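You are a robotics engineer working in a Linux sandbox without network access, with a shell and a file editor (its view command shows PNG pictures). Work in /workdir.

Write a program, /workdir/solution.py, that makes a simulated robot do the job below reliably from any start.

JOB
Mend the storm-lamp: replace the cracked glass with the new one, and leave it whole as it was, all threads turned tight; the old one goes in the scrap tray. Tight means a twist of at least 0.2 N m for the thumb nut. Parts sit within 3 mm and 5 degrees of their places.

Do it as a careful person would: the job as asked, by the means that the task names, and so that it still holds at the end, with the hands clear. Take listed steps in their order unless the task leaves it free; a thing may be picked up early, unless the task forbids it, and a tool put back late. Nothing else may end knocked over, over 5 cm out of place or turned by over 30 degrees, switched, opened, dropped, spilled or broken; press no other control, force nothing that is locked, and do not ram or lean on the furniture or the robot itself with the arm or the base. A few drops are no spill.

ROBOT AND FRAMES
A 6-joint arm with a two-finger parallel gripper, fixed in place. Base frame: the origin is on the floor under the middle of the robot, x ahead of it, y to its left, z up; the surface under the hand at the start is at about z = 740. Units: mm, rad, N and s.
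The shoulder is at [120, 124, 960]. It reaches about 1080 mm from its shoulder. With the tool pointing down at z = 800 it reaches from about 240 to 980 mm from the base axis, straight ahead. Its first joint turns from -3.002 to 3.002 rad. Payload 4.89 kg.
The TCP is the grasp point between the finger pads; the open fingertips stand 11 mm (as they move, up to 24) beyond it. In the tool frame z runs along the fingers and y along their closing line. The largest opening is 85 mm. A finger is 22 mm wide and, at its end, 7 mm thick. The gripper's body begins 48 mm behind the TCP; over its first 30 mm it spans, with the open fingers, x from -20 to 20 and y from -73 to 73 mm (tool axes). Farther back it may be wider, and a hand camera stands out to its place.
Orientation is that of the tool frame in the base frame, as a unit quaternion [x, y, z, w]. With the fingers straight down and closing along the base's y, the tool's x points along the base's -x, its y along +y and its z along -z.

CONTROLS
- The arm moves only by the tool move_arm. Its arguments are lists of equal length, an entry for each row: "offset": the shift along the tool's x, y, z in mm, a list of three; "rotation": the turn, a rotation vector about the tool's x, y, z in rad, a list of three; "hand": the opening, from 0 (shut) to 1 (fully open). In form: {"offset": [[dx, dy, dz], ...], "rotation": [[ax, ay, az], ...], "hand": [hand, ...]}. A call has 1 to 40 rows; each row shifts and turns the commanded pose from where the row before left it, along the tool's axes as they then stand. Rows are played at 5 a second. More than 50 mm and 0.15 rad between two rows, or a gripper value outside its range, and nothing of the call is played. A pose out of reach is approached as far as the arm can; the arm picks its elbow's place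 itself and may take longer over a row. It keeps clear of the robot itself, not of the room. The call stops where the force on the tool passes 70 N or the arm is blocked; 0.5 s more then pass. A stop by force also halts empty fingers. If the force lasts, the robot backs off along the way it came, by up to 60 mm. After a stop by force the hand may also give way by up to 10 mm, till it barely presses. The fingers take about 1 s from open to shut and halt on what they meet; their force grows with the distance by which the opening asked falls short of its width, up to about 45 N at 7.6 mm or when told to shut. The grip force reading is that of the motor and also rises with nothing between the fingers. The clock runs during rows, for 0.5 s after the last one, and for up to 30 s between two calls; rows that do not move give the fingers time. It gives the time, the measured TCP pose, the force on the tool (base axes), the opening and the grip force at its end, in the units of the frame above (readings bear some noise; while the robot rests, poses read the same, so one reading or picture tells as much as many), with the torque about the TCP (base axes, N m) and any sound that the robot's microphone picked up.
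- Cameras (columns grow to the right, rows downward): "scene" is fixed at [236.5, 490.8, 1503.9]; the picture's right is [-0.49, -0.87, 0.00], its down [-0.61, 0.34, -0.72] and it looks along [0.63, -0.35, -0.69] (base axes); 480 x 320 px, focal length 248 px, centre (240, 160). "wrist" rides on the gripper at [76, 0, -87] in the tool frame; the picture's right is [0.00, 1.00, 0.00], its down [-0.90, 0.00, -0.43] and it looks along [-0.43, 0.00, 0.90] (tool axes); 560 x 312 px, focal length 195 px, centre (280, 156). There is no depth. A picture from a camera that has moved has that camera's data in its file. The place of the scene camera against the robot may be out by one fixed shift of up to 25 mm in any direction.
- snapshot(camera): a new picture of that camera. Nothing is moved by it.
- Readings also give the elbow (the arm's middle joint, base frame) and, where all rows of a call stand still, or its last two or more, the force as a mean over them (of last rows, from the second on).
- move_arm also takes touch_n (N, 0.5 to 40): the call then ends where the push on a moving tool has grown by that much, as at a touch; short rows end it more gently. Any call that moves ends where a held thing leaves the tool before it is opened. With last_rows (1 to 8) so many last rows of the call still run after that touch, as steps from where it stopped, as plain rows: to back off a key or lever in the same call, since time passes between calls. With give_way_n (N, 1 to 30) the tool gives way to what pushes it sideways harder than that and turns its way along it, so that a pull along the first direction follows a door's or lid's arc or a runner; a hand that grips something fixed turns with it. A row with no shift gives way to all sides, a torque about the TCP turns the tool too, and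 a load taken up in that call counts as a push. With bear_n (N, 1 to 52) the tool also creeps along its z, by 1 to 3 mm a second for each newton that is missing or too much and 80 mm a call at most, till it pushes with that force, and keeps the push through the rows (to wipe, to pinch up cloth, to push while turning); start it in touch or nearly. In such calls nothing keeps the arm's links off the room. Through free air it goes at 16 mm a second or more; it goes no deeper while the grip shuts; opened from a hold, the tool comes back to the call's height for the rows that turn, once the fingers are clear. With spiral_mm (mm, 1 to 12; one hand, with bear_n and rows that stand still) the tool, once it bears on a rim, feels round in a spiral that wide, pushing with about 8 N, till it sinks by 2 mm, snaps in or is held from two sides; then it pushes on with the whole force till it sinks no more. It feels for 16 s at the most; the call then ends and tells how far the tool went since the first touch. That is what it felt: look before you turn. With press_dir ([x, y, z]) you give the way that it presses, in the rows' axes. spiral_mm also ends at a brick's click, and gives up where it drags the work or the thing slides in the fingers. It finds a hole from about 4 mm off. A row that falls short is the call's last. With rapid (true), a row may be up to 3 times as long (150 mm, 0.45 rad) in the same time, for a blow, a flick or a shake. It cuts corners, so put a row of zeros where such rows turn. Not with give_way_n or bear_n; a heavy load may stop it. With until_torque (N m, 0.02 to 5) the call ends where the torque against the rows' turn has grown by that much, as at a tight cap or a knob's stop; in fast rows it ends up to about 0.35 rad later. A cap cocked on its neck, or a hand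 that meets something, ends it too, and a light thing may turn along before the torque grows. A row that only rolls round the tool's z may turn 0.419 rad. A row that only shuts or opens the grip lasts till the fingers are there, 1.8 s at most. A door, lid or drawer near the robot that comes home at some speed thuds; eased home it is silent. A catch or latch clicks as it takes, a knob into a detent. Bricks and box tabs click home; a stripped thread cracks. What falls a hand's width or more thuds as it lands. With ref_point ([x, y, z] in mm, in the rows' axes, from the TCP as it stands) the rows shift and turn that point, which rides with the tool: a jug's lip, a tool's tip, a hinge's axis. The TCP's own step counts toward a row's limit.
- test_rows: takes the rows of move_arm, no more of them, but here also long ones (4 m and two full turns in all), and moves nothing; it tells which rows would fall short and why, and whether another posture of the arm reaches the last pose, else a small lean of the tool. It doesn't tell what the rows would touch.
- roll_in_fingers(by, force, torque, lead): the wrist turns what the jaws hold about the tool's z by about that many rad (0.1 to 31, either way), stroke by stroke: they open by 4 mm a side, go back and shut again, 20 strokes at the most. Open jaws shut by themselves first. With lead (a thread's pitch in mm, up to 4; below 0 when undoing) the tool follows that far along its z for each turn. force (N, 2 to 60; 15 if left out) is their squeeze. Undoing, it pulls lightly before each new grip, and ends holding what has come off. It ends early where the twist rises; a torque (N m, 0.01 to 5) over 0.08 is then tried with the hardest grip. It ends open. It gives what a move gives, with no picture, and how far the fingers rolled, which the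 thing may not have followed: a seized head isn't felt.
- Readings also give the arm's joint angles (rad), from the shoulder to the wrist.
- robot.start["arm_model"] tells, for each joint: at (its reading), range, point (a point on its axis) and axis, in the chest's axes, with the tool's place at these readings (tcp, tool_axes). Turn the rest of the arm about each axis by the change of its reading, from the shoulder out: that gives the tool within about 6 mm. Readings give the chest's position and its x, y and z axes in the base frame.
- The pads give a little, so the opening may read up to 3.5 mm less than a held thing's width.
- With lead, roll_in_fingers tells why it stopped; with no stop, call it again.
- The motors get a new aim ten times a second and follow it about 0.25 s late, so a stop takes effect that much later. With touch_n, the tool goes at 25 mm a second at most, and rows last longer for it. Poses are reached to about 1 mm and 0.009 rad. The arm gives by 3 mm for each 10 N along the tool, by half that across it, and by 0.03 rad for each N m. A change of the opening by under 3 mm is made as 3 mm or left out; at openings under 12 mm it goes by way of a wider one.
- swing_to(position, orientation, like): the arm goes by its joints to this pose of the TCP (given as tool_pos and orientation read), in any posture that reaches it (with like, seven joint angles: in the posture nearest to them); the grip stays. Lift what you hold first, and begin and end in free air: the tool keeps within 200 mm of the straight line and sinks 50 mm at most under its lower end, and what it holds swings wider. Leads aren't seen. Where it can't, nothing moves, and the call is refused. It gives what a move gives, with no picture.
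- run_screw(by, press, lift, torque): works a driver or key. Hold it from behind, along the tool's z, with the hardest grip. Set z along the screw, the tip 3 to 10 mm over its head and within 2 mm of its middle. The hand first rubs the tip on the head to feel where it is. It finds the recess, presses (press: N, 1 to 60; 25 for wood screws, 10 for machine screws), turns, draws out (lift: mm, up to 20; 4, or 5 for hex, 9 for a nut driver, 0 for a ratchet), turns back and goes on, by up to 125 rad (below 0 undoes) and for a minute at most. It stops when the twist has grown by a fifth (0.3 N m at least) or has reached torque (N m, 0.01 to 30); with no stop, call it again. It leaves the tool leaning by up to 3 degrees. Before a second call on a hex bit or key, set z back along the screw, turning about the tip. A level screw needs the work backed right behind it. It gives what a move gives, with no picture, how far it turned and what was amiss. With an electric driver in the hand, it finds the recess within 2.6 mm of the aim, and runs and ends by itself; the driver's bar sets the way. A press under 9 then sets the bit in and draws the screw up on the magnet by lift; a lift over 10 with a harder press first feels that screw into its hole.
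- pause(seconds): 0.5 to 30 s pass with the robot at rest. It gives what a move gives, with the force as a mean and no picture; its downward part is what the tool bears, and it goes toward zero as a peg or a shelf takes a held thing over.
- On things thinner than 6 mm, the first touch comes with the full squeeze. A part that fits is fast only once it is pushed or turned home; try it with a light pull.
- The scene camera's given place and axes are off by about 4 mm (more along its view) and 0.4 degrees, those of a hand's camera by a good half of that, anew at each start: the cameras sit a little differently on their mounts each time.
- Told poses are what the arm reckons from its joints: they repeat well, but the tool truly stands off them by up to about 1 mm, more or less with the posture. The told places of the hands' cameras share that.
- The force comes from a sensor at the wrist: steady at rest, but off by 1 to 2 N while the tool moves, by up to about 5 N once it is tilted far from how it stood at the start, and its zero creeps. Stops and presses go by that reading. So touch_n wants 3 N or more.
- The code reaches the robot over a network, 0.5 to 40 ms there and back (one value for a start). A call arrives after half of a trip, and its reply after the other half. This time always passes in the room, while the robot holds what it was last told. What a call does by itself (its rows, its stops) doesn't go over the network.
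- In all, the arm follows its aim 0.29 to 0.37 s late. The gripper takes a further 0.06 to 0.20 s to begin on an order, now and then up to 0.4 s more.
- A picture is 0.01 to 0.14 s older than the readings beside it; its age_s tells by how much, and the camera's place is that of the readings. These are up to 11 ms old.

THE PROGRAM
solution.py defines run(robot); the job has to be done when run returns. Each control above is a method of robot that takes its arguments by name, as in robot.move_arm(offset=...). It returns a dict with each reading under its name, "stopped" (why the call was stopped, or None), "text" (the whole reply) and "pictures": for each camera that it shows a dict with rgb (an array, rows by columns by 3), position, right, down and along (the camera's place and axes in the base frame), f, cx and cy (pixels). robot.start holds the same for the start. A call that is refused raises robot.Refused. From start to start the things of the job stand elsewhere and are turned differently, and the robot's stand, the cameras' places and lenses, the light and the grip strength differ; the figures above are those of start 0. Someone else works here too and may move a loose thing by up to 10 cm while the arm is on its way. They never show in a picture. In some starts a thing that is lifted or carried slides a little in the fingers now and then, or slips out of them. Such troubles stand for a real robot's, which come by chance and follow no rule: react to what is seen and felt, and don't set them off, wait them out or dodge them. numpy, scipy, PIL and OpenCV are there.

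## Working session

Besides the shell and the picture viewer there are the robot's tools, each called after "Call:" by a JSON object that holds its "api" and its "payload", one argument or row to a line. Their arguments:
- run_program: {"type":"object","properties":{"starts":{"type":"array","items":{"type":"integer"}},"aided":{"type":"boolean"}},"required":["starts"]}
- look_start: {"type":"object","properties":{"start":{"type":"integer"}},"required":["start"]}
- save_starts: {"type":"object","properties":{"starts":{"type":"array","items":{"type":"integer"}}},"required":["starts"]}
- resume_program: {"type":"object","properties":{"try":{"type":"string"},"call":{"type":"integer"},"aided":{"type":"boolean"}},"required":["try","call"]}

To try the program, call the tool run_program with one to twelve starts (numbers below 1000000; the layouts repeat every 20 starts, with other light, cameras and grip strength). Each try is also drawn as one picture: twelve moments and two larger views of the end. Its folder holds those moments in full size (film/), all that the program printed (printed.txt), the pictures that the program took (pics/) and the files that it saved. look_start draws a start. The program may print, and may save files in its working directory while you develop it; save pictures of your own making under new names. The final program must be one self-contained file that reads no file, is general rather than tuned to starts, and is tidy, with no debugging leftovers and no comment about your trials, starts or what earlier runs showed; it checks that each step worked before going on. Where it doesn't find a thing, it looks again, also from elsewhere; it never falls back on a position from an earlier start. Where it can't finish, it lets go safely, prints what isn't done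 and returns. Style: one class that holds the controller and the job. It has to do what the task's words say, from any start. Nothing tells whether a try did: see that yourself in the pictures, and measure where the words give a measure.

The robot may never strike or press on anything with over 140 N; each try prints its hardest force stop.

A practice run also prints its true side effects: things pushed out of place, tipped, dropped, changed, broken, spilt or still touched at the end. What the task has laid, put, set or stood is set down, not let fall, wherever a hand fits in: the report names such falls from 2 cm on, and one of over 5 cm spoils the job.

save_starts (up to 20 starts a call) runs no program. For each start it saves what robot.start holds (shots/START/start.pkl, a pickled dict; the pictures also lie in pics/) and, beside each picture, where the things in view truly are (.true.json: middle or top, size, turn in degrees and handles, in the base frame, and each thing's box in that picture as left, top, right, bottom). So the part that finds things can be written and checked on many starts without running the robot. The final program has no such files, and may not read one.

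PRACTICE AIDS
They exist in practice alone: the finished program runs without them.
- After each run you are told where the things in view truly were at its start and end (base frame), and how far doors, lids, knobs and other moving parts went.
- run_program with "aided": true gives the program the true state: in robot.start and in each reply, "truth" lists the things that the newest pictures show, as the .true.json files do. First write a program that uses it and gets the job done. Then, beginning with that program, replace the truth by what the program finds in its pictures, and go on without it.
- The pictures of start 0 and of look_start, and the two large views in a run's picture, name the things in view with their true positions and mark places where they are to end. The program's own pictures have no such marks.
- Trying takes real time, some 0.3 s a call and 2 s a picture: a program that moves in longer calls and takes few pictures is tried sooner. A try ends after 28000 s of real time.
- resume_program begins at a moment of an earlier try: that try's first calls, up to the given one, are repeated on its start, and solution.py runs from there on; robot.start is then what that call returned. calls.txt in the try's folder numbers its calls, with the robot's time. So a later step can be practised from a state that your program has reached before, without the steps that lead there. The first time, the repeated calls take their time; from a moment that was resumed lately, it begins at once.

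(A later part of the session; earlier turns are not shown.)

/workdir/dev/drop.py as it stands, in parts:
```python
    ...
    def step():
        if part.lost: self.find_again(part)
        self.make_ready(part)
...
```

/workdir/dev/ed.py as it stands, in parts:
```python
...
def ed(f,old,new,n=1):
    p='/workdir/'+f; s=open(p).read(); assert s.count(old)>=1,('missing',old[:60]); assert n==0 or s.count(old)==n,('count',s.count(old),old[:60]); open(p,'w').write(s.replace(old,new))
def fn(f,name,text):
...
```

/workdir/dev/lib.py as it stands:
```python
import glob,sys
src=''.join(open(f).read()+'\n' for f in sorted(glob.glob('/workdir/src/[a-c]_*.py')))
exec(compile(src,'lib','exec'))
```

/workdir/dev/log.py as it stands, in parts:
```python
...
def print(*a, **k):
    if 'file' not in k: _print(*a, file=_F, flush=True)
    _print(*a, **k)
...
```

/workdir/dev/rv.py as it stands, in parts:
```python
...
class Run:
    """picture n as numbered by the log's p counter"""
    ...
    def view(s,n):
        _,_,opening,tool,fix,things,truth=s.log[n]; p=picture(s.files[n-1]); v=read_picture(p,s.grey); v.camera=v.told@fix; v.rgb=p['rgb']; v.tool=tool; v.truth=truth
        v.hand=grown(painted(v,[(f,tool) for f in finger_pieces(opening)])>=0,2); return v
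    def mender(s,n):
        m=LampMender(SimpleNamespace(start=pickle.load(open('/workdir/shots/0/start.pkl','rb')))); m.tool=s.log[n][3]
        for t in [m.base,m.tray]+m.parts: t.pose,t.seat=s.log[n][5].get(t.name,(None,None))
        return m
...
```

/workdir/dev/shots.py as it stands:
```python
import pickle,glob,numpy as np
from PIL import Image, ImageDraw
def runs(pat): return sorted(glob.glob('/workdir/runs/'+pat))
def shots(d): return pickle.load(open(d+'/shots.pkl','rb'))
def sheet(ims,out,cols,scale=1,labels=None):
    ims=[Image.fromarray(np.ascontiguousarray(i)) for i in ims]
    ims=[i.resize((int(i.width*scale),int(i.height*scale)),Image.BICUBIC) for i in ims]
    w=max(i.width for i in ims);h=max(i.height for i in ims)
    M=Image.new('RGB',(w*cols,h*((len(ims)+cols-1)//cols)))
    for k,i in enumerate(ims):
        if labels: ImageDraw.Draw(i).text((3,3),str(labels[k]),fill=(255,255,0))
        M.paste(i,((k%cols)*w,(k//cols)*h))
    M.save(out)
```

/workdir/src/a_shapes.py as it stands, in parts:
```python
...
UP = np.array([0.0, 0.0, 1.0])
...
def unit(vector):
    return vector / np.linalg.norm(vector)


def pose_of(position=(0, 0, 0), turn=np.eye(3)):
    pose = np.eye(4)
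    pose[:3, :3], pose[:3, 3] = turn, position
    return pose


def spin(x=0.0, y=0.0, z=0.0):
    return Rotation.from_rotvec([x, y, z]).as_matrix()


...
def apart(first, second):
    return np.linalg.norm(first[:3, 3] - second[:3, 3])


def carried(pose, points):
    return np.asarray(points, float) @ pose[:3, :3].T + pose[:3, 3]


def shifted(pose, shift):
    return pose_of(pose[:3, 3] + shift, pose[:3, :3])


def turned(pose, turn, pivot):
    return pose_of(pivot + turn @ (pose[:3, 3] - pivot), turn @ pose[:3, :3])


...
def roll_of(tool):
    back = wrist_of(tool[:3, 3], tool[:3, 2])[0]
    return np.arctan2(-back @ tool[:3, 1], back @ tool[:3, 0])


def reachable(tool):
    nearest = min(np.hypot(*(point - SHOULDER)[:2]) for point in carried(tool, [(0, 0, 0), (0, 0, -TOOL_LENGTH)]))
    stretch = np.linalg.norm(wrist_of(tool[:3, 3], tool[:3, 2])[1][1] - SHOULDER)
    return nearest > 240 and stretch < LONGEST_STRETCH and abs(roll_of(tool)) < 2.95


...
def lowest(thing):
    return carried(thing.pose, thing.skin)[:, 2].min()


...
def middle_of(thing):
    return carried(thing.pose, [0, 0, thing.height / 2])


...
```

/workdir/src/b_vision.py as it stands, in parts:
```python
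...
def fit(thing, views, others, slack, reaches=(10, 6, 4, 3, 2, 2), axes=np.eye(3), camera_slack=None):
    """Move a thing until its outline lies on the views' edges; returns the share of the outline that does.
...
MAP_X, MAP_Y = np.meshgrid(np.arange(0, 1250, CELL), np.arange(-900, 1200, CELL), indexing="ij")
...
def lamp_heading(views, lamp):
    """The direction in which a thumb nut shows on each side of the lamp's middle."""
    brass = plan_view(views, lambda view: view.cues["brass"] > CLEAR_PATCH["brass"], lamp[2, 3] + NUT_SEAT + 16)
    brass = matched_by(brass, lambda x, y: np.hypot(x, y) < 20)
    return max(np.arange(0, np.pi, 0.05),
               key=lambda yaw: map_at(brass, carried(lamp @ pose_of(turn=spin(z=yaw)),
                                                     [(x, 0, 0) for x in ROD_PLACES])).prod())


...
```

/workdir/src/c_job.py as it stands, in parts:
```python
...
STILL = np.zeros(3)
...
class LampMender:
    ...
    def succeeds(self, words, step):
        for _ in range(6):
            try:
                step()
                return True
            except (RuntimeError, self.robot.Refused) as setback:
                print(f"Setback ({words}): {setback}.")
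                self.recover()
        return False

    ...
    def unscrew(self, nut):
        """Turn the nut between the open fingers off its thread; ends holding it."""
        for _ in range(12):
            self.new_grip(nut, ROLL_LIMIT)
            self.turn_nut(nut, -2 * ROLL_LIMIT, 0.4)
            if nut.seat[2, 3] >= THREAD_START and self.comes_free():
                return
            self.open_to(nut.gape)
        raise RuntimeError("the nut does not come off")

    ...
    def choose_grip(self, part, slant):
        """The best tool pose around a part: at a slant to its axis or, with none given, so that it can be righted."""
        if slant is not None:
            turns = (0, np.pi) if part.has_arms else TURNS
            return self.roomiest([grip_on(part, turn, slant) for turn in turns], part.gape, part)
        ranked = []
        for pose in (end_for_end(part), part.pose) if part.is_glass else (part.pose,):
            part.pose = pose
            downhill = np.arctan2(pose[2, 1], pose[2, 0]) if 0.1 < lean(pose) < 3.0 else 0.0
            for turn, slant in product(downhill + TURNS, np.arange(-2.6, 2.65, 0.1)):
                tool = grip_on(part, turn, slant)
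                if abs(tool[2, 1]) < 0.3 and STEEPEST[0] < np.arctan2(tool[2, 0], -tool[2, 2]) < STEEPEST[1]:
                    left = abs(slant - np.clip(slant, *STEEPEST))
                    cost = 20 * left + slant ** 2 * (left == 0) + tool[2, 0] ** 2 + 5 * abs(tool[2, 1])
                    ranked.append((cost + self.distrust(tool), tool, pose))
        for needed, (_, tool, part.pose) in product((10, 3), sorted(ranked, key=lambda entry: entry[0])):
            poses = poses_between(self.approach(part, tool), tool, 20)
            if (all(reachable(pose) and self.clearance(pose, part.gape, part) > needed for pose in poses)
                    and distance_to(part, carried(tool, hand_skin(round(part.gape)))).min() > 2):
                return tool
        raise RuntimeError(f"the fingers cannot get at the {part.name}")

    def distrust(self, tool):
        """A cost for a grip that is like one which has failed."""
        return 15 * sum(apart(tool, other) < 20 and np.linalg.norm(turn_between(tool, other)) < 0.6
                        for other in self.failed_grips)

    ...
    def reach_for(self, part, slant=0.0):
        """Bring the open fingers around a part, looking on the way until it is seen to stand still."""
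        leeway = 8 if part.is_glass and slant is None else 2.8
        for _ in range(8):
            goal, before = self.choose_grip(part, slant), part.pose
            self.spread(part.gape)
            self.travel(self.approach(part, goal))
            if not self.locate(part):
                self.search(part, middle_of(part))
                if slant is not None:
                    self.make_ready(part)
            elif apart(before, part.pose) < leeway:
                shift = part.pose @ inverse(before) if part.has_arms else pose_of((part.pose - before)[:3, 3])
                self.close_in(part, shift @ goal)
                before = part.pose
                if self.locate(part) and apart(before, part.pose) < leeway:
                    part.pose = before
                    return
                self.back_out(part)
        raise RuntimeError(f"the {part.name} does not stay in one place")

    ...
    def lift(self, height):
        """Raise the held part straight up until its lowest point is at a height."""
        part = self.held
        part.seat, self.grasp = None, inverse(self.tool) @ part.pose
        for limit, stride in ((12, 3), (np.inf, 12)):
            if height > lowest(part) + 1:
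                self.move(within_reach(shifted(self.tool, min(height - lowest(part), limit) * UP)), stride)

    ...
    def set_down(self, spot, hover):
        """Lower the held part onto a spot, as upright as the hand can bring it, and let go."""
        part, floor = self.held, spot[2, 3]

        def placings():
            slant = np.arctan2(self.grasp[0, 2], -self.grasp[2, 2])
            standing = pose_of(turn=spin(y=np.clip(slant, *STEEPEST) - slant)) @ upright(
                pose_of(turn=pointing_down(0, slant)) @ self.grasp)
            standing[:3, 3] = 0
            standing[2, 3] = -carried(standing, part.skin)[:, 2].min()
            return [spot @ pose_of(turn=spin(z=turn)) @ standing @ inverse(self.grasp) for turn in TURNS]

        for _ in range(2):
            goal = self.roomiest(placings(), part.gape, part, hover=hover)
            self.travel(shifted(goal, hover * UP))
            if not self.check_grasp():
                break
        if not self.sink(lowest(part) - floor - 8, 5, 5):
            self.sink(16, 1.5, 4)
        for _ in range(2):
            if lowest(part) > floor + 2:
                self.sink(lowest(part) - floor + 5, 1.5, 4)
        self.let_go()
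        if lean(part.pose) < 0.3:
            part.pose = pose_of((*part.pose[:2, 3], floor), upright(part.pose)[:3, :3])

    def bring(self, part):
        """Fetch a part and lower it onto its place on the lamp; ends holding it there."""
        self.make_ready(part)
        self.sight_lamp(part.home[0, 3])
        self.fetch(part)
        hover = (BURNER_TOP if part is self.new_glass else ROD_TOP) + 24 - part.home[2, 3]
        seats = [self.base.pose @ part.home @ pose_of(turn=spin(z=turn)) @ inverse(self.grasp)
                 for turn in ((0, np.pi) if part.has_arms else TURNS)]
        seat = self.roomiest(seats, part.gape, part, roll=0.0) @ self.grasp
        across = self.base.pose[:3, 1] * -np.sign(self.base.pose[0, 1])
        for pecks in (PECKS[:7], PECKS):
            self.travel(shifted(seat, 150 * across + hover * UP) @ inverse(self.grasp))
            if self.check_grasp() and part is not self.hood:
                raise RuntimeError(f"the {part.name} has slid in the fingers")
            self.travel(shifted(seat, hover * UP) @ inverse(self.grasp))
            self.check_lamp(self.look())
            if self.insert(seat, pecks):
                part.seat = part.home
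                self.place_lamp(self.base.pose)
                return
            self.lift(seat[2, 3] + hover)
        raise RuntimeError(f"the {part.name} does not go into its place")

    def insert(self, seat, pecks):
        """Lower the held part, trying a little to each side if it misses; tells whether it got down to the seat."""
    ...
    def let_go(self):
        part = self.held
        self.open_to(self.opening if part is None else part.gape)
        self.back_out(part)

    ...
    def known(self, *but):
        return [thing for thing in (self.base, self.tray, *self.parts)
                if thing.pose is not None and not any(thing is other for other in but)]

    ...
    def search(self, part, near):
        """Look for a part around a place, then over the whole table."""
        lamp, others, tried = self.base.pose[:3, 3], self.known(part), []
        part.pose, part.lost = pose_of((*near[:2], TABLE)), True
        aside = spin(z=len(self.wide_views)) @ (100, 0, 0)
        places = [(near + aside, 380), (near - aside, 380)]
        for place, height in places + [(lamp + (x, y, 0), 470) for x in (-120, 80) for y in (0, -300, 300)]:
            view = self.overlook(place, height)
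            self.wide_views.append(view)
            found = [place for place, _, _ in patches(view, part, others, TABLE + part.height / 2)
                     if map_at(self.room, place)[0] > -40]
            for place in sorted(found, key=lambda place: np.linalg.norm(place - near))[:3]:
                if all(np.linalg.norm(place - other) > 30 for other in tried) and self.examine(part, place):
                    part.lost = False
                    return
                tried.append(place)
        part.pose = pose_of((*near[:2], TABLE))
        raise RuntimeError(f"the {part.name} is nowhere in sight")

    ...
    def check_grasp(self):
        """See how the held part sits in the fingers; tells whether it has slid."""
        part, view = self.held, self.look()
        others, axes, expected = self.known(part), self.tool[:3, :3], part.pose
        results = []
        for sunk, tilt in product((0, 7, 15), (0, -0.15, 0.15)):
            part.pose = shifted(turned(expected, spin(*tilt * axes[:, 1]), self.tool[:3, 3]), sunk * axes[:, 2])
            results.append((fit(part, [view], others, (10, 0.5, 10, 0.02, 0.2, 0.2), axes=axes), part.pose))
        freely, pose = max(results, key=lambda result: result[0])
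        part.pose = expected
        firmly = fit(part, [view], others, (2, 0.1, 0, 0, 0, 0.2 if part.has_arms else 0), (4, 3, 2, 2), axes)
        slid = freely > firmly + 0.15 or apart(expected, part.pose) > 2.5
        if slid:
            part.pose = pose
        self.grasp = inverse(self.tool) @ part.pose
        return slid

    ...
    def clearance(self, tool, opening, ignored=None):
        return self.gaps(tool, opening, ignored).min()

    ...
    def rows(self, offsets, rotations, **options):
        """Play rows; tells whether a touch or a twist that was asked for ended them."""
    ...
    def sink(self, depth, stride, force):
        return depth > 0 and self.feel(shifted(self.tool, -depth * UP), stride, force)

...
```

```bash
cd /workdir && cat dev/rv.py; grep -h "check_grasp" runs/023_*/log.txt | wc -l; for d in runs/023_*; do grep "check_grasp" $d/log.txt | awk -v d=$d '{print d, $0}' ; done | grep -- "-2[5-9]\.[0-9] h\|-3[0-9]\.[0-9] h" | cut -c1-230
```

```text
import sys,cv2,time,json,glob,pickle,os; sys.path.insert(0,'/workdir/dev')
from shots import sheet
from lib import *
from PIL import Image
np.set_printoptions(precision=2,suppress=True,linewidth=170)
def picture(f):
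    j=json.load(open(f[:-4]+'.json')); j=j.get('camera',j) if isinstance(j.get('camera'),dict) else j
    p={k:(np.array(v) if isinstance(v,list) else v) for k,v in j.items()}; p['rgb']=np.array(Image.open(f).convert('RGB')); return p
class Run:
    """picture n as numbered by the log's p counter"""
    def __init__(s,name):
        s.dir=glob.glob('/workdir/runs/'+name)[0]; s.log={e[1]:e for e in pickle.load(open(s.dir+'/log.pkl','rb'))}
        s.files=[f for f in sorted(glob.glob(s.dir+'/pics/*.png'),key=lambda f:int(os.path.basename(f).split('_')[0])) if not os.path.basename(f).startswith('000')]
        s.grey=table_colour(picture(s.files[min(s.log)-1])['rgb'])
    def view(s,n):
        _,_,opening,tool,fix,things,truth=s.log[n]; p=picture(s.files[n-1]); v=read_picture(p,s.grey); v.camera=v.told@fix; v.rgb=p['rgb']; v.tool=tool; v.truth=truth
        v.hand=grown(painted(v,[(f,tool) for f in finger_pieces(opening)])>=0,2); return v
    def mender(s,n):
        m=LampMender(SimpleNamespace(start=pickle.load(open('/workdir/shots/0/start.pkl','rb')))); m.tool=s.log[n][3]
        for t in [m.base,m.tray]+m.parts: t.pose,t.seat=s.log[n][5].get(t.name,(None,None))
        return m
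def draw(v,t,others,k=3,pad=15,crop=True):
    im=cv2.resize(v.rgb,None,fx=k,fy=k,interpolation=cv2.INTER_CUBIC); al=[]
    for cue,sign,pts,n in expected_edges(v,t,others):
        px=project(v,carried(t.pose,pts))[0]; m,c=find_edges(v,cue,sign,px,n,2); al.append(px)
        for p,nn,mm,cc in zip(px,n,m,c):
            ok=cc>0.6 and abs(mm)<1
            cv2.circle(im,tuple(((p+.5)*k*16-8).astype(int)),12,(0,255,0) if ok else (0,0,255),-1,cv2.LINE_AA,4)
    if crop and al:
        al=np.vstack(al); a=np.maximum((al.min(0)-pad)*k,0).astype(int); b=((al.max(0)+pad)*k).astype(int); im=im[a[1]:b[1],a[0]:b[0]]
    return im
def gray(a,lo,hi): return np.dstack([(np.clip((a-lo)/(hi-lo),0,1)*255).astype(np.uint8)]*3)
def P(pose): return '(%.1f %.1f %.1f h%.1f l%.1f)' % (*pose[:3, 3], np.degrees(heading(pose)), np.degrees(lean(pose)))
129
runs/023_start11   140 c68 p17    check_grasp True (1.7 -0.4 -29.6 h-85.3 l4.0) err[-0.4  1.1 -1.4] y-49.0 t0 [0.95, 0.92, 0.92, 0.97, 0.95, 0.1, 0.11, 0.82, 0.13, 0.71]
runs/023_start11   142 c70 p18    check_grasp False (1.8 -0.4 -29.6 h-85.3 l4.0) err[-0.2  1.  -1.4] y-95.0 t4 [1.0, 1.0, 0.95, 1.0, 1.0, 1.0, 0.92, 1.0, 0.13, 0.95]
runs/023_start11   247 c121 p24    check_grasp True (0.0 0.1 -28.6 h-99.5 l0.3) err[-1.  -0.2  0.4] y-38.0 t0 [1.0, 1.0, 0.97, 1.0, 1.0, 0.13, 0.15, 0.38, 0.17, 0.64]
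runs/023_start11   249 c123 p25    check_grasp False (-0.0 0.1 -28.6 h-99.5 l0.3) err[-0.8 -0.4  0.6] y-83.0 t1 [0.92, 0.92, 0.92, 0.92, 0.92, 0.92, 0.92, 0.92, 0.13, 0.89]
runs/023_start11   463 c251 p65   check_grasp False (-0.3 0.4 -27.9 h-113.4 l0.1) err[-0.1  0.5 -0.2] y-98.0 t1 [0.79, 0.76, 0.76, 0.8, 0.74, 0.79, 0.36, 0.76, 0.09, 0.8]
runs/023_start11   582 c318 p73   check_grasp False (0.1 -0.1 -28.5 h-44.4 l0.3) err[-0.5 -0.4 -0. ] y-29.0 t0 [0.89, 0.89, 0.89, 0.89, 0.89, 0.89, 0.57, 0.85, 0.13, 0.9]
runs/023_start12   147 c71 p17    check_grasp True (1.1 -0.2 -29.3 h-78.3 l2.0) err[ 0.6 -0.2 -0.9] y-45.0 t1 [0.95, 0.95, 0.89, 0.95, 0.95, 0.51, 0.15, 0.32, 0.15, 0.77]
runs/023_start12   150 c73 p18    check_grasp False (1.0 -0.2 -29.3 h-78.3 l2.0) err[ 0.4 -0.2 -0.9] y-90.0 t2 [1.0, 0.95, 0.92, 0.97, 0.92, 1.0, 0.97, 0.9, 0.12, 0.95]
runs/023_start12   259 c124 p24    check_grasp True (0.1 0.3 -29.0 h-94.4 l1.2) err[-0.  -0.3 -0.2] y-32.0 t0 [0.92, 0.9, 0.9, 0.9, 0.92, 0.17, 0.15, 0.34, 0.17, 0.53]
runs/023_start12   261 c126 p25    check_grasp False (-0.5 0.3 -29.0 h-94.4 l1.2) err[-0.3 -0.9 -0.2] y-78.0 t2 [0.93, 0.88, 1.0, 0.88, 0.88, 0.93, 0.93, 0.9, 0.17, 0.92]
runs/023_start12   526 c278 p71   check_grasp False (0.1 0.1 -27.6 h-91.1 l0.0) err[-0.  -0.2 -0.1] y-79.0 t0 [0.92, 0.92, 0.92, 0.92, 0.92, 0.92, 0.13, 0.68, 0.12, 0.89]
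runs/023_start12   648 c344 p79   check_grasp True (1.3 -0.1 -29.4 h-22.6 l0.7) err[-0.   0.1 -1.1] y-2.0 t0 [0.81, 0.81, 0.89, 0.84, 0.81, 0.84, 0.81, 0.78, 0.17, 0.69]
runs/023_start12   653 c347 p80    check_grasp False (1.5 -0.1 -29.4 h-22.6 l0.7) err[ 0.4  0.4 -1.8] y-25.0 t1 [0.92, 0.9, 0.89, 0.92, 0.9, 0.24, 0.07, 0.38, 0.13, 0.9]
runs/023_start12   685 c368 p86   check_grasp False (-0.4 0.0 -27.8 h-68.1 l0.1) err[ 0.3 -0.8  0.2] y-47.0 t0 [0.83, 0.83, 0.83, 0.83, 0.83, 0.83, 0.84, 0.64, 0.15, 0.86]
runs/023_start13   143 c71 p17    check_grasp True (1.6 -0.3 -30.6 h-79.6 l1.1) err[ 1.1  2.1 -1.2] y-45.0 t0 [0.92, 0.92, 0.92, 0.92, 0.89, 0.21, 0.03, 0.38, 0.08, 0.89]
runs/023_start13   145 c73 p18    check_grasp False (1.3 -0.3 -30.6 h-79.6 l1.1) err[ 1.3  1.4 -1.4] y-90.0 t1 [1.0, 1.0, 1.0, 1.0, 1.0, 1.0, 1.0, 1.0, 0.1, 1.0]
runs/023_start13   252 c124 p24    check_grasp False (1.9 -0.0 -30.9 h-89.0 l0.3) err[ 0.2  2.7 -3.3] y-53.0 t1 [1.0, 1.0, 1.0, 1.0, 1.0, 1.0, 0.08, 0.49, 0.13, 0.92]
runs/023_start13   455 c241 p59   check_grasp False (0.1 0.0 -28.6 h-88.5 l0.1) err[ 0.1  0.7 -0. ] y-80.0 t1 [0.81, 0.81, 0.81, 0.81, 0.81, 0.86, 0.84, 0.81, 0.1, 0.82]
runs/023_start13   586 c314 p67   check_grasp False (0.3 -0.1 -28.0 h-1.8 l0.3) err[-0.4  1.4 -0.3] y15.0 t1 [0.76, 0.68, 0.76, 0.76, 0.73, 0.72, 0.08, 0.6, 0.18, 0.67]
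runs/023_start14   144 c69 p17    check_grasp True (-0.2 0.2 -28.7 h-84.9 l1.8) err[-0.2  0.2 -1.1] y-49.0 t0 [0.89, 0.86, 0.95, 0.89, 0.86, 0.97, 0.92, 0.33, 0.18, 0.78]
runs/023_start14   147 c71 p18    check_grasp False (0.7 0.2 -28.7 h-84.9 l1.8) err[-0.2  0.3 -0.8] y-95.0 t2 [1.0, 1.0, 0.97, 1.0, 1.0, 1.0, 0.95, 0.97, 0.18, 1.0]
runs/023_start14   260 c124 p24    check_grasp False (2.3 -0.1 -32.2 h-94.4 l0.2) err[-1.1  1.7 -3.1] y-35.0 t0 [0.92, 0.92, 0.89, 0.95, 0.92, 0.16, 0.1, 0.34, 0.18, 0.83]
runs/023_start14   458 c240 p59   check_grasp False (0.4 -0.6 -28.4 h-113.5 l0.3) err[ 0.1 -0.2 -0.4] y-98.0 t0 [0.86, 0.86, 0.85, 0.86, 0.86, 0.88, 0.09, 0.85, 0.11, 0.88]
runs/023_start14   580 c308 p67   check_grasp False (0.2 -0.2 -28.1 h23.0 l0.4) err[-0.7 -0.6 -0.4] y38.0 t1 [0.86, 0.86, 0.89, 0.86, 0.86, 0.89, 0.86, 0.86, 0.16, 0.84]
runs/023_start15   141 c68 p17    check_grasp False (2.2 -0.2 -31.9 h-89.1 l0.2) err[ 0.7  2.3 -3. ] y-53.0 t1 [0.82, 0.82, 0.79, 0.82, 0.82, 0.79, 0.05, 0.82, 0.13, 0.78]
runs/023_start15   260 c124 p23    check_grasp False (1.8 -0.3 -31.2 h-98.2 l0.1) err[ 0.1  2.8 -2.9] y-39.0 t0 [1.0, 1.0, 1.0, 1.0, 1.0, 1.0, 0.13, 1.0, 0.15, 0.95]
runs/023_start15   465 c240 p58   check_grasp False (-0.2 0.2 -28.3 h-70.8 l0.3) err[-0.   0.4 -0.4] y-52.0 t0 [0.7, 0.7, 0.71, 0.7, 0.7, 0.7, 0.68, 0.68, 0.05, 0.69]
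runs/023_start15   594 c312 p66   check_grasp True (1.8 0.4 -31.6 h2.2 l1.3) err[ 0.5  2.1 -3.1] y14.0 t0 [0.85, 0.85, 0.85, 0.85, 0.85, 0.82, 0.07, 0.82, 0.17, 0.55]
runs/023_start15   598 c315 p67    check_grasp False (1.8 0.4 -31.6 h2.2 l1.3) err[ 1.8  2.  -3. ] y-8.0 t1 [1.0, 1.0, 1.0, 1.0, 1.0, 1.0, 1.0, 1.0, 0.17, 0.9]
runs/023_start15   631 c335 p73   check_grasp True (0.8 0.1 -31.2 h-44.2 l3.1) err[ 0.9  1.6 -3.4] y-34.0 t0 [0.89, 0.89, 0.89, 0.89, 0.89, 0.92, 0.07, 0.89, 0.18, 0.57]
runs/023_start15   635 c338 p74    check_grasp False (0.9 0.1 -31.2 h-44.2 l3.1) err[ 1.7  2.  -2.7] y-57.0 t3 [1.0, 1.0, 1.0, 1.0, 1.0, 0.19, 1.0, 1.0, 0.21, 0.92]
runs/023_start15   670 c360 p80   check_grasp True (1.1 -0.0 -30.9 h-90.1 l0.5) err[ 1.   2.4 -2.8] y-77.0 t1 [0.84, 0.86, 0.83, 0.86, 0.86, 0.86, 0.86, 0.83, 0.15, 0.61]
runs/023_start15   674 c363 p81    check_grasp False (1.5 0.0 -30.9 h-90.1 l0.5) err[ 2.1  1.9 -2.6] y-98.0 t1 [1.0, 1.0, 1.0, 1.0, 1.0, 0.19, 0.95, 1.0, 0.17, 1.0]
runs/023_start15   709 c384 p87   check_grasp False (-0.3 -0.2 -28.5 h-133.1 l0.4) err[0.7 0.5 0.2] y-122.0 t0 [0.69, 0.69, 0.71, 0.69, 0.66, 0.71, 0.49, 0.69, 0.15, 0.6]
runs/023_start16   147 c68 p17    check_grasp True (-0.1 -0.3 -29.2 h-84.2 l0.8) err[ 0.1 -0.6 -0.2] y-52.0 t0 [0.95, 0.93, 0.88, 0.95, 0.9, 0.2, 0.2, 0.33, 0.17, 0.51]
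runs/023_start16   149 c70 p18    check_grasp False (-0.0 -0.3 -29.2 h-84.2 l0.8) err[ 0.5 -1.1  0.2] y-97.0 t1 [1.0, 1.0, 1.0, 1.0, 1.0, 1.0, 1.0, 1.0, 0.14, 0.97]
runs/023_start16   260 c125 p24    check_grasp True (-0.5 0.5 -28.2 h-97.8 l0.8) err[-0.4 -0.9  0.3] y-40.0 t0 [1.0, 1.0, 1.0, 1.0, 1.0, 1.0, 0.54, 0.34, 0.15, 0.68]
runs/023_start16   262 c127 p25    check_grasp False (-1.0 0.5 -28.2 h-97.8 l0.8) err[-1.  -1.4 -0. ] y-85.0 t1 [0.95, 0.95, 0.95, 0.95, 0.95, 0.95, 0.9, 0.95, 0.14, 0.95]
runs/023_start16   488 c260 p64   check_grasp False (-0.3 -0.4 -28.6 h-111.9 l0.5) err[ 0.5 -1.  -0.1] y-101.0 t1 [0.86, 0.86, 0.86, 0.86, 0.86, 0.86, 0.86, 0.83, 0.15, 0.89]
runs/023_start16   610 c328 p72   check_grasp False (-0.7 0.2 -29.0 h-44.1 l0.3) err[-0.1 -0.9  0.1] y-30.0 t1 [0.95, 0.93, 0.95, 0.92, 0.92, 0.92, 0.95, 0.92, 0.12, 0.92]
runs/023_start17   142 c69 p17    check_grasp False (1.3 0.1 -31.3 h-94.6 l0.0) err[ 0.9  1.1 -2.7] y-82.0 t0 [0.97, 0.97, 0.97, 0.97, 0.97, 0.97, 0.17, 0.34, 0.17, 0.9]
runs/023_start17   256 c123 p23    check_grasp False (1.5 0.3 -31.2 h-104.1 l0.0) err[-0.   0.5 -2.2] y-46.0 t0 [1.0, 1.0, 0.9, 1.0, 1.0, 0.92, 0.07, 1.0, 0.12, 1.0]
runs/023_start17   468 c246 p58   check_grasp False (0.1 0.2 -27.8 h-110.3 l0.3) err[ 0.1  0.4 -0.7] y-99.0 t0 [0.89, 0.87, 0.84, 0.89, 0.84, 0.84, 0.87, 0.86, 0.12, 0.89]
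runs/023_start17   602 c318 p66   check_grasp False (-0.2 -0.2 -28.4 h-1.2 l0.3) err[ 1.  -0.3  0.1] y21.0 t0 [0.9, 0.87, 0.89, 0.9, 0.87, 0.89, 0.86, 0.87, 0.12, 0.89]
runs/023_start17   645 c353 p68   check_grasp True (0.2 -0.1 -32.9 h-3.6 l0.7) err[ 0.6 -0.3 -1.5] y22.0 t1 [0.87, 0.87, 0.86, 0.87, 0.87, 0.87, 0.86, 0.87, 0.87, 0.54]
runs/023_start17   649 c356 p69    check_grasp False (0.4 -0.1 -32.9 h-3.6 l0.7) err[ 0.4 -0.1 -1.4] y0.0 t0 [1.0, 1.0, 1.0, 1.0, 1.0, 1.0, 1.0, 1.0, 0.14, 1.0]
runs/023_start17   718 c398 p82   check_grasp False (0.1 0.6 -27.8 h-68.0 l0.2) err[-0.5 -0.1 -0.2] y58.0 t0 [0.87, 0.87, 0.84, 0.87, 0.87, 0.86, 0.87, 0.9, 0.18, 0.85]
runs/023_start18   140 c68 p17    check_grasp True (0.7 0.1 -28.9 h-73.2 l0.3) err[ 0.5  0.1 -0.6] y-66.0 t0 [1.0, 0.97, 0.95, 1.0, 0.97, 0.12, 0.13, 0.34, 0.15, 0.77]
runs/023_start18   142 c70 p18    check_grasp False (0.7 0.1 -28.9 h-73.2 l0.3) err[ 0.5  0.6 -0.3] y-111.0 t0 [1.0, 1.0, 1.0, 1.0, 1.0, 1.0, 1.0, 1.0, 0.1, 1.0]
runs/023_start18   248 c123 p24    check_grasp False (1.2 0.1 -30.5 h-87.7 l0.3) err[ 0.4  1.3 -3.3] y-46.0 t0 [0.95, 0.95, 1.0, 0.95, 0.92, 0.97, 0.15, 0.33, 0.13, 0.89]
runs/023_start18   475 c259 p63   check_grasp False (0.1 0.2 -27.7 h-114.9 l0.4) err[ 0.2 -0.1 -0.6] y-103.0 t0 [0.86, 0.89, 0.89, 0.89, 0.86, 0.92, 0.92, 0.84, 0.15, 0.92]
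runs/023_start18   592 c322 p71   check_grasp False (-0.4 -0.2 -28.5 h-3.2 l0.1) err[ 0.2  0.2 -0.3] y22.0 t0 [0.92, 0.92, 0.9, 0.92, 0.92, 0.92, 0.05, 0.9, 0.12, 0.9]
runs/023_start19   145 c68 p17    check_grasp True (-0.0 -0.2 -28.2 h-52.2 l1.3) err[0.  0.4 0.9] y-64.0 t0 [1.0, 1.0, 0.93, 1.0, 1.0, 0.11, 0.17, 0.36, 0.07, 0.54]
runs/023_start19   148 c70 p18    check_grasp False (0.4 -0.1 -28.2 h-52.2 l1.3) err[-0.1  0.8  0.9] y-110.0 t1 [1.0, 1.0, 1.0, 1.0, 1.0, 0.13, 0.12, 0.4, 0.12, 1.0]
runs/023_start19   257 c123 p24    check_grasp True (0.4 -0.0 -29.1 h-67.7 l1.1) err[ 0.4  0.5 -0.2] y-53.0 t0 [1.0, 0.98, 0.93, 1.0, 0.98, 0.13, 0.07, 0.56, 0.09, 0.54]
runs/023_start19   259 c125 p25    check_grasp False (0.6 -0.0 -29.1 h-67.7 l1.1) err[0.3 0.7 0.2] y-98.0 t1 [1.0, 1.0, 1.0, 1.0, 1.0, 1.0, 0.07, 1.0, 0.14, 0.95]
runs/023_start19   496 c270 p60   check_grasp False (0.8 0.4 -28.1 h-1.0 l0.2) err[ 0.1  0.7 -0.1] y-121.0 t0 [1.0, 1.0, 1.0, 1.0, 1.0, 1.0, 0.15, 0.45, 0.15, 1.0]
runs/023_start19   622 c336 p68   check_grasp False (-0.5 -0.1 -27.8 h-25.0 l0.3) err[ 0.1 -0.   0.1] y-140.0 t0 [1.0, 1.0, 1.0, 1.0, 1.0, 1.0, 0.1, 0.39, 0.08, 0.95]
runs/023_start27   148 c68 p17    check_grasp True (-0.4 0.5 -29.1 h-78.8 l2.0) err[-0.7  0.6 -0.7] y-46.0 t1 [0.95, 0.9, 0.89, 0.97, 0.9, 0.9, 0.05, 0.79, 0.05, 0.77]
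runs/023_start27   150 c70 p18    check_grasp False (0.2 0.4 -29.1 h-78.8 l2.0) err[ 0.4  1.  -0.6] y-91.0 t2 [1.0, 1.0, 1.0, 1.0, 1.0, 0.19, 0.07, 1.0, 0.12, 1.0]
runs/023_start27   266 c126 p24    check_grasp False (1.6 0.5 -31.5 h-90.9 l0.4) err[-0.8  1.9 -2.6] y-55.0 t0 [0.95, 0.97, 0.97, 0.97, 0.95, 0.95, 0.97, 0.31, 0.12, 0.9]
runs/023_start27   487 c254 p59   check_grasp False (0.1 -0.4 -28.2 h-88.7 l0.3) err[ 0.5  0.4 -0.3] y-83.0 t0 [0.93, 0.95, 0.97, 0.93, 0.95, 1.0, 0.11, 0.95, 0.17, 0.92]
runs/023_start27   622 c327 p67   check_grasp False (-0.1 0.3 -28.4 h2.3 l0.4) err[-0.8  0.8 -0.7] y10.0 t1 [0.81, 0.81, 0.81, 0.79, 0.78, 0.81, 0.78, 0.78, 0.12, 0.85]
runs/023_start4   144 c69 p17    check_grasp True (-0.7 0.0 -28.1 h-76.6 l1.1) err[-0.5 -1.   1. ] y-67.0 t0 [0.97, 0.95, 1.0, 0.95, 0.92, 0.13, 0.18, 0.41, 0.15, 0.53]
runs/023_start4   145 c71 p18    check_grasp False (-1.1 0.0 -28.1 h-76.6 l1.1) err[-0.7 -0.7  0.9] y-90.0 t1 [1.0, 0.97, 0.92, 1.0, 0.95, 0.97, 0.05, 0.92, 0.15, 0.92]
runs/023_start4   254 c126 p24    check_grasp True (-0.8 -0.0 -28.3 h-86.4 l0.6) err[ 0.6 -0.7  1.2] y-31.0 t0 [0.95, 0.87, 0.9, 0.95, 0.87, 1.0, 0.17, 0.39, 0.17, 0.59]
runs/023_start4   257 c128 p25    check_grasp False (-0.6 -0.0 -28.3 h-86.4 l0.6) err[ 0.2 -0.6  0.4] y-70.0 t1 [0.97, 0.9, 1.0, 0.89, 0.89, 0.97, 0.12, 0.55, 0.12, 0.97]
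runs/023_start4   503 c274 p68   check_grasp False (-0.9 -0.2 -27.8 h-111.7 l0.4) err[-0.  -0.4  0.4] y-101.0 t0 [0.92, 0.9, 0.85, 0.9, 0.9, 0.87, 0.56, 0.87, 0.1, 0.92]
runs/023_start4   624 c340 p76   check_grasp False (0.0 -0.1 -28.8 h-22.1 l0.4) err[ 0.1  0.1 -0.2] y-6.0 t0 [0.92, 0.92, 0.9, 0.92, 0.9, 0.9, 0.92, 0.9, 0.15, 0.9]
runs/023_start6   140 c68 p17    check_grasp True (0.5 0.3 -29.1 h-90.1 l2.1) err[ 0.1  0.3 -0.1] y-57.0 t0 [0.93, 0.9, 0.9, 0.9, 0.9, 0.14, 0.15, 0.3, 0.17, 0.63]
runs/023_start6   142 c70 p18    check_grasp False (0.3 0.4 -29.1 h-90.1 l2.1) err[-0.6  0.6 -0. ] y-57.0 t2 [0.88, 0.88, 0.88, 0.88, 0.88, 0.93, 0.6, 0.88, 0.1, 0.9]
runs/023_start6   255 c123 p24    check_grasp True (-0.3 0.0 -28.8 h-104.3 l1.8) err[-0.2 -0.5  0.3] y-43.0 t0 [0.93, 0.93, 0.93, 0.93, 0.9, 0.11, 0.07, 0.32, 0.16, 0.56]
runs/023_start6   258 c125 p25    check_grasp False (-0.2 0.1 -28.8 h-104.3 l1.8) err[-0.6 -0.2  0.1] y-89.0 t2 [0.88, 0.88, 0.9, 0.88, 0.88, 0.18, 0.88, 0.33, 0.12, 0.9]
runs/023_start6   497 c266 p67   check_grasp False (-0.3 -0.4 -28.5 h136.2 l0.1) err[ 0.   0.5 -0.3] y23.0 t1 [0.88, 0.88, 0.82, 0.88, 0.88, 0.88, 0.05, 0.88, 0.18, 0.8]
runs/023_start6   620 c333 p75   check_grasp False (0.2 0.5 -28.8 h-43.3 l0.1) err[-0.4  0.7 -0. ] y-31.0 t1 [0.86, 0.86, 0.86, 0.86, 0.86, 0.28, 0.86, 0.38, 0.17, 0.9]
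```

```bash
cd /workdir && cat dev/lib.py dev/build.py dev/ed.py; ls runs | tail -60 | tr '\n' ' '; nproc
cat > dev/eg.py <<'E'
import sys,re; sys.path.insert(0,'/workdir/dev')
from rv import *
from multiprocessing import Pool
def one(d):
    out=[]
    try: r=Run(os.path.basename(d))
    except Exception as e: return out
    m=None
    for line in open(d+'/log.txt'):
        if 'check_grasp' not in line: continue
        n=int(re.search(r' p(\d+) ',line).group(1))
        v=r.view(n)
        if m is None: m=r.mender(n)
        for t in [m.base,m.tray]+m.parts: t.pose,t.seat=r.log[n][5].get(t.name,(None,None))
        tool=v.tool
        part=min([p for p in m.parts if p.pose is not None and p.seat is None],key=lambda p:np.linalg.norm(carried(p.pose,[0,0,p.pinch])-tool[:3,3]))
        others,axes,expected=m.known(part),tool[:3,:3],part.pose
        c0=middle_of(part); res=[]
        for sunk,tilt in product((0,7,15),(0,-.15,.15)):
            part.pose=shifted(turned(expected,spin(*tilt*axes[:,1]),tool[:3,3]),sunk*axes[:,2])
            res.append((fit(part,[v],others,(10,.5,10,.02,.2,.2),axes=axes),part.pose))
        freely,pose=max(res,key=lambda x:x[0]); part.pose=pose; c1=middle_of(part)
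        perp=np.linalg.norm(np.cross(c1-c0,unit(c0-v.camera[:3,3]))); tilt=np.arccos(np.clip(pose[:3,2]@expected[:3,2],-1,1))
        part.pose=expected
        firmly=fit(part,[v],others,(2,.1,0,0,0,.2 if part.has_arms else 0),(4,3,2,2),axes)
        key={'hood':'hood','first nut':'nut','second nut':'nut','new glass':'new','cracked glass':'cracked'}[part.name]
        c=[t for t in v.truth if key in t['name']]
        te=min([(np.array(t.get('centre',t.get('top')))-c0)@axes for t in c],key=np.linalg.norm) if c else np.full(3,np.nan)
        out.append('%s p%d %-13s old %d free %.2f firm %.2f firmshift %.1f perp %.1f tilt %.2f free %s true %s'%(os.path.basename(d),n,part.name,freely>firmly+.15 or apart(expected,part.pose)>2.5,freely,firmly,apart(expected,part.pose),perp,tilt,(c1-c0)@axes,te))
    return out
if __name__=='__main__':
    ds=[d for p in sys.argv[1:] for d in sorted(glob.glob('/workdir/runs/'+p))]
    with Pool(4) as p:
        for o in p.imap(one,ds):
            for l in o: print(l)
E
OMP_NUM_THREADS=1 python dev/eg.py '023*' '022*' '021*' > /tmp/eg.txt 2>&1; wc -l /tmp/eg.txt; grep "old 1" /tmp/eg.txt | cut -c1-170
```

```text
import glob,sys
src=''.join(open(f).read()+'\n' for f in sorted(glob.glob('/workdir/src/[a-c]_*.py')))
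exec(compile(src,'lib','exec'))
import glob,sys
src='\n\n'.join(open(f).read().rstrip()+'\n' for f in sorted(glob.glob('/workdir/src/[a-c]_*.py')))
for extra in sys.argv[1:]: src+='\n\n'+open('/workdir/dev/'+extra+'.py').read()
open('/workdir/solution.py','w').write(src); compile(src,'s','exec'); print(len(src.splitlines()),'lines')
"""ed(file, old, new) and fn(file, name, text): replace a top-level function or a method."""
import re
def ed(f,old,new,n=1):
    p='/workdir/'+f; s=open(p).read(); assert s.count(old)>=1,('missing',old[:60]); assert n==0 or s.count(old)==n,('count',s.count(old),old[:60]); open(p,'w').write(s.replace(old,new))
def fn(f,name,text):
    p='/workdir/'+f; L=open(p).read().split('\n')
    i=[k for k,l in enumerate(L) if re.match(r'\s{0,4}def %s\('%name,l)]; assert len(i)==1,(name,i); i=i[0]
    ind=len(L[i])-len(L[i].lstrip()); j=i+1
    while j<len(L) and (not L[j].strip() or len(L[j])-len(L[j].lstrip())>ind): j+=1
    while not L[j-1].strip(): j-=1
    while L[i-1].strip().startswith('@'): i-=1
    if text: L[i:j]=text.strip('\n').split('\n')
    else:
        while j<len(L) and not L[j].strip(): j+=1
        L[i:j]=[]
    open(p,'w').write('\n'.join(L))
A,B,C='src/a_shapes.py','src/b_vision.py','src/c_job.py'
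010_start1 010_start11 010_start13 010_start14 010_start15 010_start17 010_start19 010_start3 010_start4 010_start5 010_start7 010_start9 011_start1 011_start4 012_start1 012_start10 012_start13 012_start4 013_start13 014_start0 014_start1 014_start10 014_start2 014_start3 014_start5 014_start6 014_start7 014_start8 014_start9 015_start0 015_start6 016_start0 017_start0 018_start0 018_start3 018_start6 019_start11 019_start12 019_start13 020_start14 020_start15 020_start16 021_start17 021_start18 021_start19 022_start17 022_start18 022_start19 023_start11 023_start12 023_start13 023_start14 023_start15 023_start16 023_start17 023_start18 023_start19 023_start27 023_start4 023_start6 2
166 /tmp/eg.txt
023_start11 p17 first nut     old 1 free 0.97 firm 0.71 firmshift 2.7 perp 2.3 tilt 0.07 free [-1.57  0.28 -1.74] true [-0.49 -0.09 -3.1 ]
023_start11 p24 second nut    old 1 free 1.00 firm 0.64 firmshift 2.1 perp 2.0 tilt 0.00 free [ 0.03 -0.17 -3.73] true [ 0.21 -1.17 -3.3 ]
023_start11 p38 cracked glass old 1 free 0.66 firm 0.45 firmshift 0.5 perp 1.2 tilt 0.01 free [ 0.14  1.21 -0.53] true [-0.55  0.43 -0.1 ]
023_start12 p17 first nut     old 1 free 0.95 firm 0.77 firmshift 1.6 perp 1.5 tilt 0.03 free [-0.22  0.35 -2.15] true [-0.39  0.93 -3.09]
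023_start12 p24 second nut    old 1 free 0.92 firm 0.53 firmshift 1.5 perp 1.5 tilt 0.02 free [ 0.24  0.06 -3.  ] true [-0.02 -0.09 -3.2 ]
023_start12 p44 new glass     old 1 free 0.91 firm 0.75 firmshift 0.3 perp 0.7 tilt 0.00 free [-0.17  0.66  0.59] true [0.44 0.44 0.2 ]
023_start12 p79 second nut    old 1 free 0.89 firm 0.69 firmshift 0.1 perp 0.5 tilt 0.01 free [-0.89  0.47  1.22] true [-0.77  0.4   0.1 ]
023_start13 p17 first nut     old 1 free 0.92 firm 0.89 firmshift 2.8 perp 2.5 tilt 0.02 free [-1.64 -0.2  -2.09] true [ 0.45  0.86 -3.3 ]
023_start13 p51 hood          old 1 free 0.96 firm 0.81 firmshift 0.4 perp 0.5 tilt 0.01 free [-0.42 -0.42  1.07] true [ 1.13 -0.15  0.2 ]
023_start14 p17 first nut     old 1 free 0.97 firm 0.78 firmshift 1.4 perp 1.2 tilt 0.03 free [ 0.2  -0.45 -2.23] true [ 0.43 -0.63 -3.3 ]
023_start15 p66 second nut    old 1 free 0.85 firm 0.55 firmshift 0.5 perp 0.3 tilt 0.02 free [-2.25  0.26  3.19] true [-0.08 -0.09  0.1 ]
023_start15 p73 second nut    old 1 free 0.92 firm 0.57 firmshift 0.2 perp 0.4 tilt 0.05 free [-1.55 -0.06  2.92] true [ 0.33  0.17 -0.5 ]
023_start15 p80 second nut    old 1 free 0.86 firm 0.61 firmshift 0.0 perp 0.4 tilt 0.01 free [-1.47  0.26  2.73] true [ 1.13  0.21 -0.1 ]
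023_start16 p17 first nut     old 1 free 0.95 firm 0.51 firmshift 2.0 perp 1.9 tilt 0.01 free [-0.27 -0.   -3.02] true [-0.87  0.11 -3.2 ]
023_start16 p24 second nut    old 1 free 1.00 firm 0.68 firmshift 0.8 perp 1.0 tilt 0.01 free [ 0.83  0.09 -2.88] true [ 0.14 -0.68 -2.6 ]
023_start17 p68 second nut    old 1 free 0.87 firm 0.54 firmshift 1.9 perp 2.2 tilt 0.01 free [-0.48  0.09  4.52] true [-0.55  0.81  3.01]
023_start18 p17 first nut     old 1 free 1.00 firm 0.77 firmshift 2.2 perp 1.8 tilt 0.00 free [-0.39  0.34 -2.53] true [-0.13  0.82 -3.09]
023_start19 p17 first nut     old 1 free 1.00 firm 0.54 firmshift 2.6 perp 2.3 tilt 0.02 free [-0.44  0.02 -3.55] true [-0.1  -0.28 -2.7 ]
023_start19 p24 second nut    old 1 free 1.00 firm 0.54 firmshift 2.0 perp 2.0 tilt 0.02 free [-0.4  -0.01 -2.97] true [ 0.21  0.15 -3.2 ]
023_start27 p17 first nut     old 1 free 0.97 firm 0.77 firmshift 2.0 perp 1.6 tilt 0.03 free [-0.25 -0.2  -2.52] true [ 0.31 -0.9  -3.2 ]
023_start4 p17 first nut     old 1 free 1.00 firm 0.53 firmshift 2.6 perp 2.4 tilt 0.02 free [ 0.33  0.13 -4.69] true [-0.77  0.02 -3.7 ]
023_start4 p24 second nut    old 1 free 1.00 firm 0.59 firmshift 1.4 perp 1.4 tilt 0.01 free [ 0.78  0.14 -3.46] true [-0.04  0.41 -2.3 ]
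023_start4 p38 cracked glass old 1 free 0.62 firm 0.38 firmshift 0.7 perp 0.8 tilt 0.10 free [-5.41 -0.59  7.52] true [ 0.07 -0.82  3.5 ]
023_start4 p45 new glass     old 1 free 0.93 firm 0.51 firmshift 0.7 perp 2.0 tilt 0.01 free [-0.09  0.01  3.8 ] true [ 0.37 -0.32  3.5 ]
023_start6 p17 first nut     old 1 free 0.93 firm 0.63 firmshift 1.8 perp 1.7 tilt 0.04 free [-0.11  0.42 -2.64] true [ 0.2   0.52 -2.7 ]
023_start6 p24 second nut    old 1 free 0.93 firm 0.56 firmshift 0.9 perp 1.1 tilt 0.03 free [ 0.91  0.21 -3.16] true [ 0.55 -0.16 -2.9 ]
022_start18 p23 second nut    old 1 free 1.00 firm 0.69 firmshift 1.4 perp 1.4 tilt 0.00 free [ 0.38  0.08 -2.93] true [ 0.15 -0.03 -3.1 ]
022_start18 p71 cracked glass old 1 free 0.79 firm 0.55 firmshift 2.4 perp 2.3 tilt 0.01 free [ 1.71 -0.11  1.57] true [ 1.32  0.5  -0.38]
022_start19 p17 first nut     old 1 free 1.00 firm 0.54 firmshift 2.5 perp 2.3 tilt 0.02 free [-0.09  0.08 -3.89] true [ 0.    0.01 -3.9 ]
022_start19 p24 second nut    old 1 free 1.00 firm 0.51 firmshift 2.6 perp 2.5 tilt 0.01 free [-0.47 -0.3  -3.81] true [ 0.07 -0.51 -3.9 ]
022_start19 p42 cracked glass old 1 free 0.40 firm 0.25 firmshift 0.9 perp 0.7 tilt 0.06 free [-0.31  0.07  2.39] true [ 0.25 -0.52  2.01]
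022_start19 p69 cracked glass old 1 free 0.64 firm 0.50 firmshift 2.5 perp 1.6 tilt 0.00 free [ 2.8   0.77 -0.67] true [ 2.03  0.61 -2.04]
021_start17 p17 first nut     old 1 free 0.95 firm 0.67 firmshift 1.2 perp 1.3 tilt 0.00 free [ 0.54 -0.14 -3.06] true [-0.14 -0.01 -3.2 ]
021_start17 p30 hood          old 1 free 0.99 firm 0.75 firmshift 0.6 perp 1.4 tilt 0.01 free [ 0.46 -0.11  1.82] true [-0.66  0.1   1.6 ]
021_start18 p17 first nut     old 1 free 1.00 firm 0.55 firmshift 1.5 perp 1.6 tilt 0.01 free [ 0.51  0.05 -3.5 ] true [ 0.86 -0.05 -3.8 ]
021_start18 p24 second nut    old 1 free 1.00 firm 0.85 firmshift 1.4 perp 1.3 tilt 0.01 free [-0.04  0.2  -2.15] true [ 0.26  0.37 -2.4 ]
021_start19 p17 first nut     old 1 free 1.00 firm 0.68 firmshift 2.9 perp 2.5 tilt 0.04 free [-0.78 -0.06 -3.41] true [-0.15  0.04 -2.3 ]
021_start19 p24 second nut    old 1 free 1.00 firm 0.54 firmshift 1.9 perp 1.9 tilt 0.03 free [-0.15 -0.17 -3.24] true [ 0.18 -0.3  -3.5 ]
```

```bash
cd /workdir && cp -r src src_023 && cat > /tmp/e1.py <<'E'
import sys; sys.path.insert(0,'/workdir/dev')
from ed import *
fn(C,'comes_free','''
    def comes_free(self, nut):
        """Pull lightly on the held nut, and go back if the thread still holds it."""
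        self.rows([STILL] * 3, [STILL] * 3)
        slack = self.reading["mean force"][2]
        self.rows([(0, 0, -0.5)] * 5 + [STILL] * 3, [STILL] * 8)
        if self.reading["mean force"][2] > min(slack, 0) - 2.5:
            nut.pose = shifted(nut.pose, 2.5 * UP)
            return True
        self.rows([(0, 0, 2.5)], [STILL])
        return False
''')
ed(C,'and self.comes_free():','and self.comes_free(nut):')
ed(C,'''        slid = freely > firmly + 0.15 or apart(expected, part.pose) > 2.5
''','''        across_sight = np.linalg.norm(np.cross((pose - expected)[:3, 3], unit((expected - view.camera)[:3, 3])))
        slid = (freely > firmly + 0.15 and across_sight > 1.25) or apart(expected, part.pose) > 2.5
''')
fn(C,'roomiest','''
    def roomiest(self, tools, part, roll=None, hover=0):
        """Of some tool poses around a part, one that can be reached, has room, and asks for little turning.

        The hood gets the first where the wrist allows, so that it goes back the same way round.
        """
        if part.has_arms:
            roll = np.clip(roll_of(tools[0]), -0.85, 0.85)
        elif roll is None:
            roll = roll_of(self.tool) / 2
        tools = [tool for tool in tools if reachable(tool) and reachable(shifted(tool, hover * UP))]
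        if not tools:
            raise RuntimeError("the place is out of reach")
        return max(tools, key=lambda tool: min(self.clearance(tool, part.gape, part), 16)
                   - abs(roll_of(tool) - roll) - self.distrust(tool))
''')
ed(C,'for turn in turns], part.gape, part)','for turn in turns], part)')
ed(C,'self.roomiest(placings(), part.gape, part, hover=hover)','self.roomiest(placings(), part, hover=hover)')
ed(C,'self.roomiest(seats, part.gape, part, roll=0.0)','self.roomiest(seats, part, roll=0.0)')
ed(B,'return max(np.arange(0, np.pi, 0.05),','return max(np.arange(-np.pi / 2, np.pi / 2, 0.05),')
ed(C,'''        lamp, others, tried = self.base.pose[:3, 3], self.known(part), []
''','''        lamp, others, tried, last = self.base.pose[:3, 3], self.known(part), [], part.pose
''')
ed(C,'''                    part.lost = False
                    return
                tried''','''                    if part.has_arms and part.pose[:3, 0] @ last[:3, 0] < 0:
                        part.pose = part.pose @ pose_of(turn=spin(z=np.pi))
                    part.lost = False
                    return
                tried''')
ed(C,'''                self.sink(lowest(part) - floor + 5, 1.5, 4)
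        self.let_go()
''','''                self.sink(lowest(part) - floor + 5, 1.5, 4)
        if lowest(part) > floor + 20:
            self.room = np.minimum(self.room, np.hypot(MAP_X - spot[0, 3], MAP_Y - spot[1, 3]))
            self.lift(lowest(part) + 25)
            raise RuntimeError(f"something is in the way of the {part.name}")
        self.let_go()
''')
ed(C,'''        for _ in range(6):
            try:
                step()''','''        for _ in range(8):
            try:
                step()''')
E
python /tmp/e1.py && python dev/build.py log && sed -n 308,320p src/c_job.py; cat dev/summ.py
```

```text
1536 lines
                self.back_out(part)
        raise RuntimeError(f"the {part.name} does not stay in one place")

    def close_in(self, part, goal):
        self.settle(self.approach(part, goal), 0.7)
        if self.feel(goal, 5, 6) and apart(self.tool, goal) > 4:
            self.failed_grips.append(goal)
            self.back_out(part)
            raise RuntimeError(f"the fingers met something on the way to the {part.name}")
        self.settle(goal, 0.7)

    def grip(self, part):
        self.opening = 0.0
import sys,re,glob
for d in sorted(sum([glob.glob('/workdir/runs/'+a) for a in sys.argv[1:]],[]),key=lambda d:(d.split('/')[-1][:3],int(d.split('start')[-1].split('_')[0]))):
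    L=open(d+'/log.txt').read().split('\n'); out=[]; feels=0; T=[]; tw=[]; cur=''
    ql=[];qs=[];qo=[];routes=[]
    for l in L:
        m=re.search(r'> (install|screw_on|take_off|scrap|inspect) ?(.*)',l)
        if m:
            cur=m.group(2) or m.group(1)
            if T: tw.append('/'.join(T[-3:])); T=[]
        if 'settle 0.4' in l: feels+=1
        if ' insert ' in l: out.append('%s:%d%s'%(cur,feels,'' if 'True' in l else '!')); feels=0
        m=re.search(r'turn_nut.* by 0.05 z([\d.]+).* T(\S+)',l)
        if m: T.append(m.group(2))
        q=re.search(r'\[([\d., ]+)\]$',l.strip())
        if q:
            v=[float(x) for x in q.group(1).split(',') if x.strip()]
            if 'fit_lamp' in l: ql.append(v[-1])
            if ' sits ' in l: qs.append(v[-1])
            if ' locate ' in l and len(v)==1: qo.append(v[-1])
        m=re.search(r'route .* min (\S+)',l)
        if m: routes.append(float(m.group(1)))
    print(d.split('/')[-1],L[-2][:16],'pecks',' '.join(out),'T',tw,'minq lamp',sorted(ql)[:2],'sits',sorted(qs)[:2],'loc',sorted(qo)[:2],'route',sorted(routes)[:2])
    for l in L:
        if l.startswith(('Setback','Not done','   !!')): print('     ',l[:170])
```

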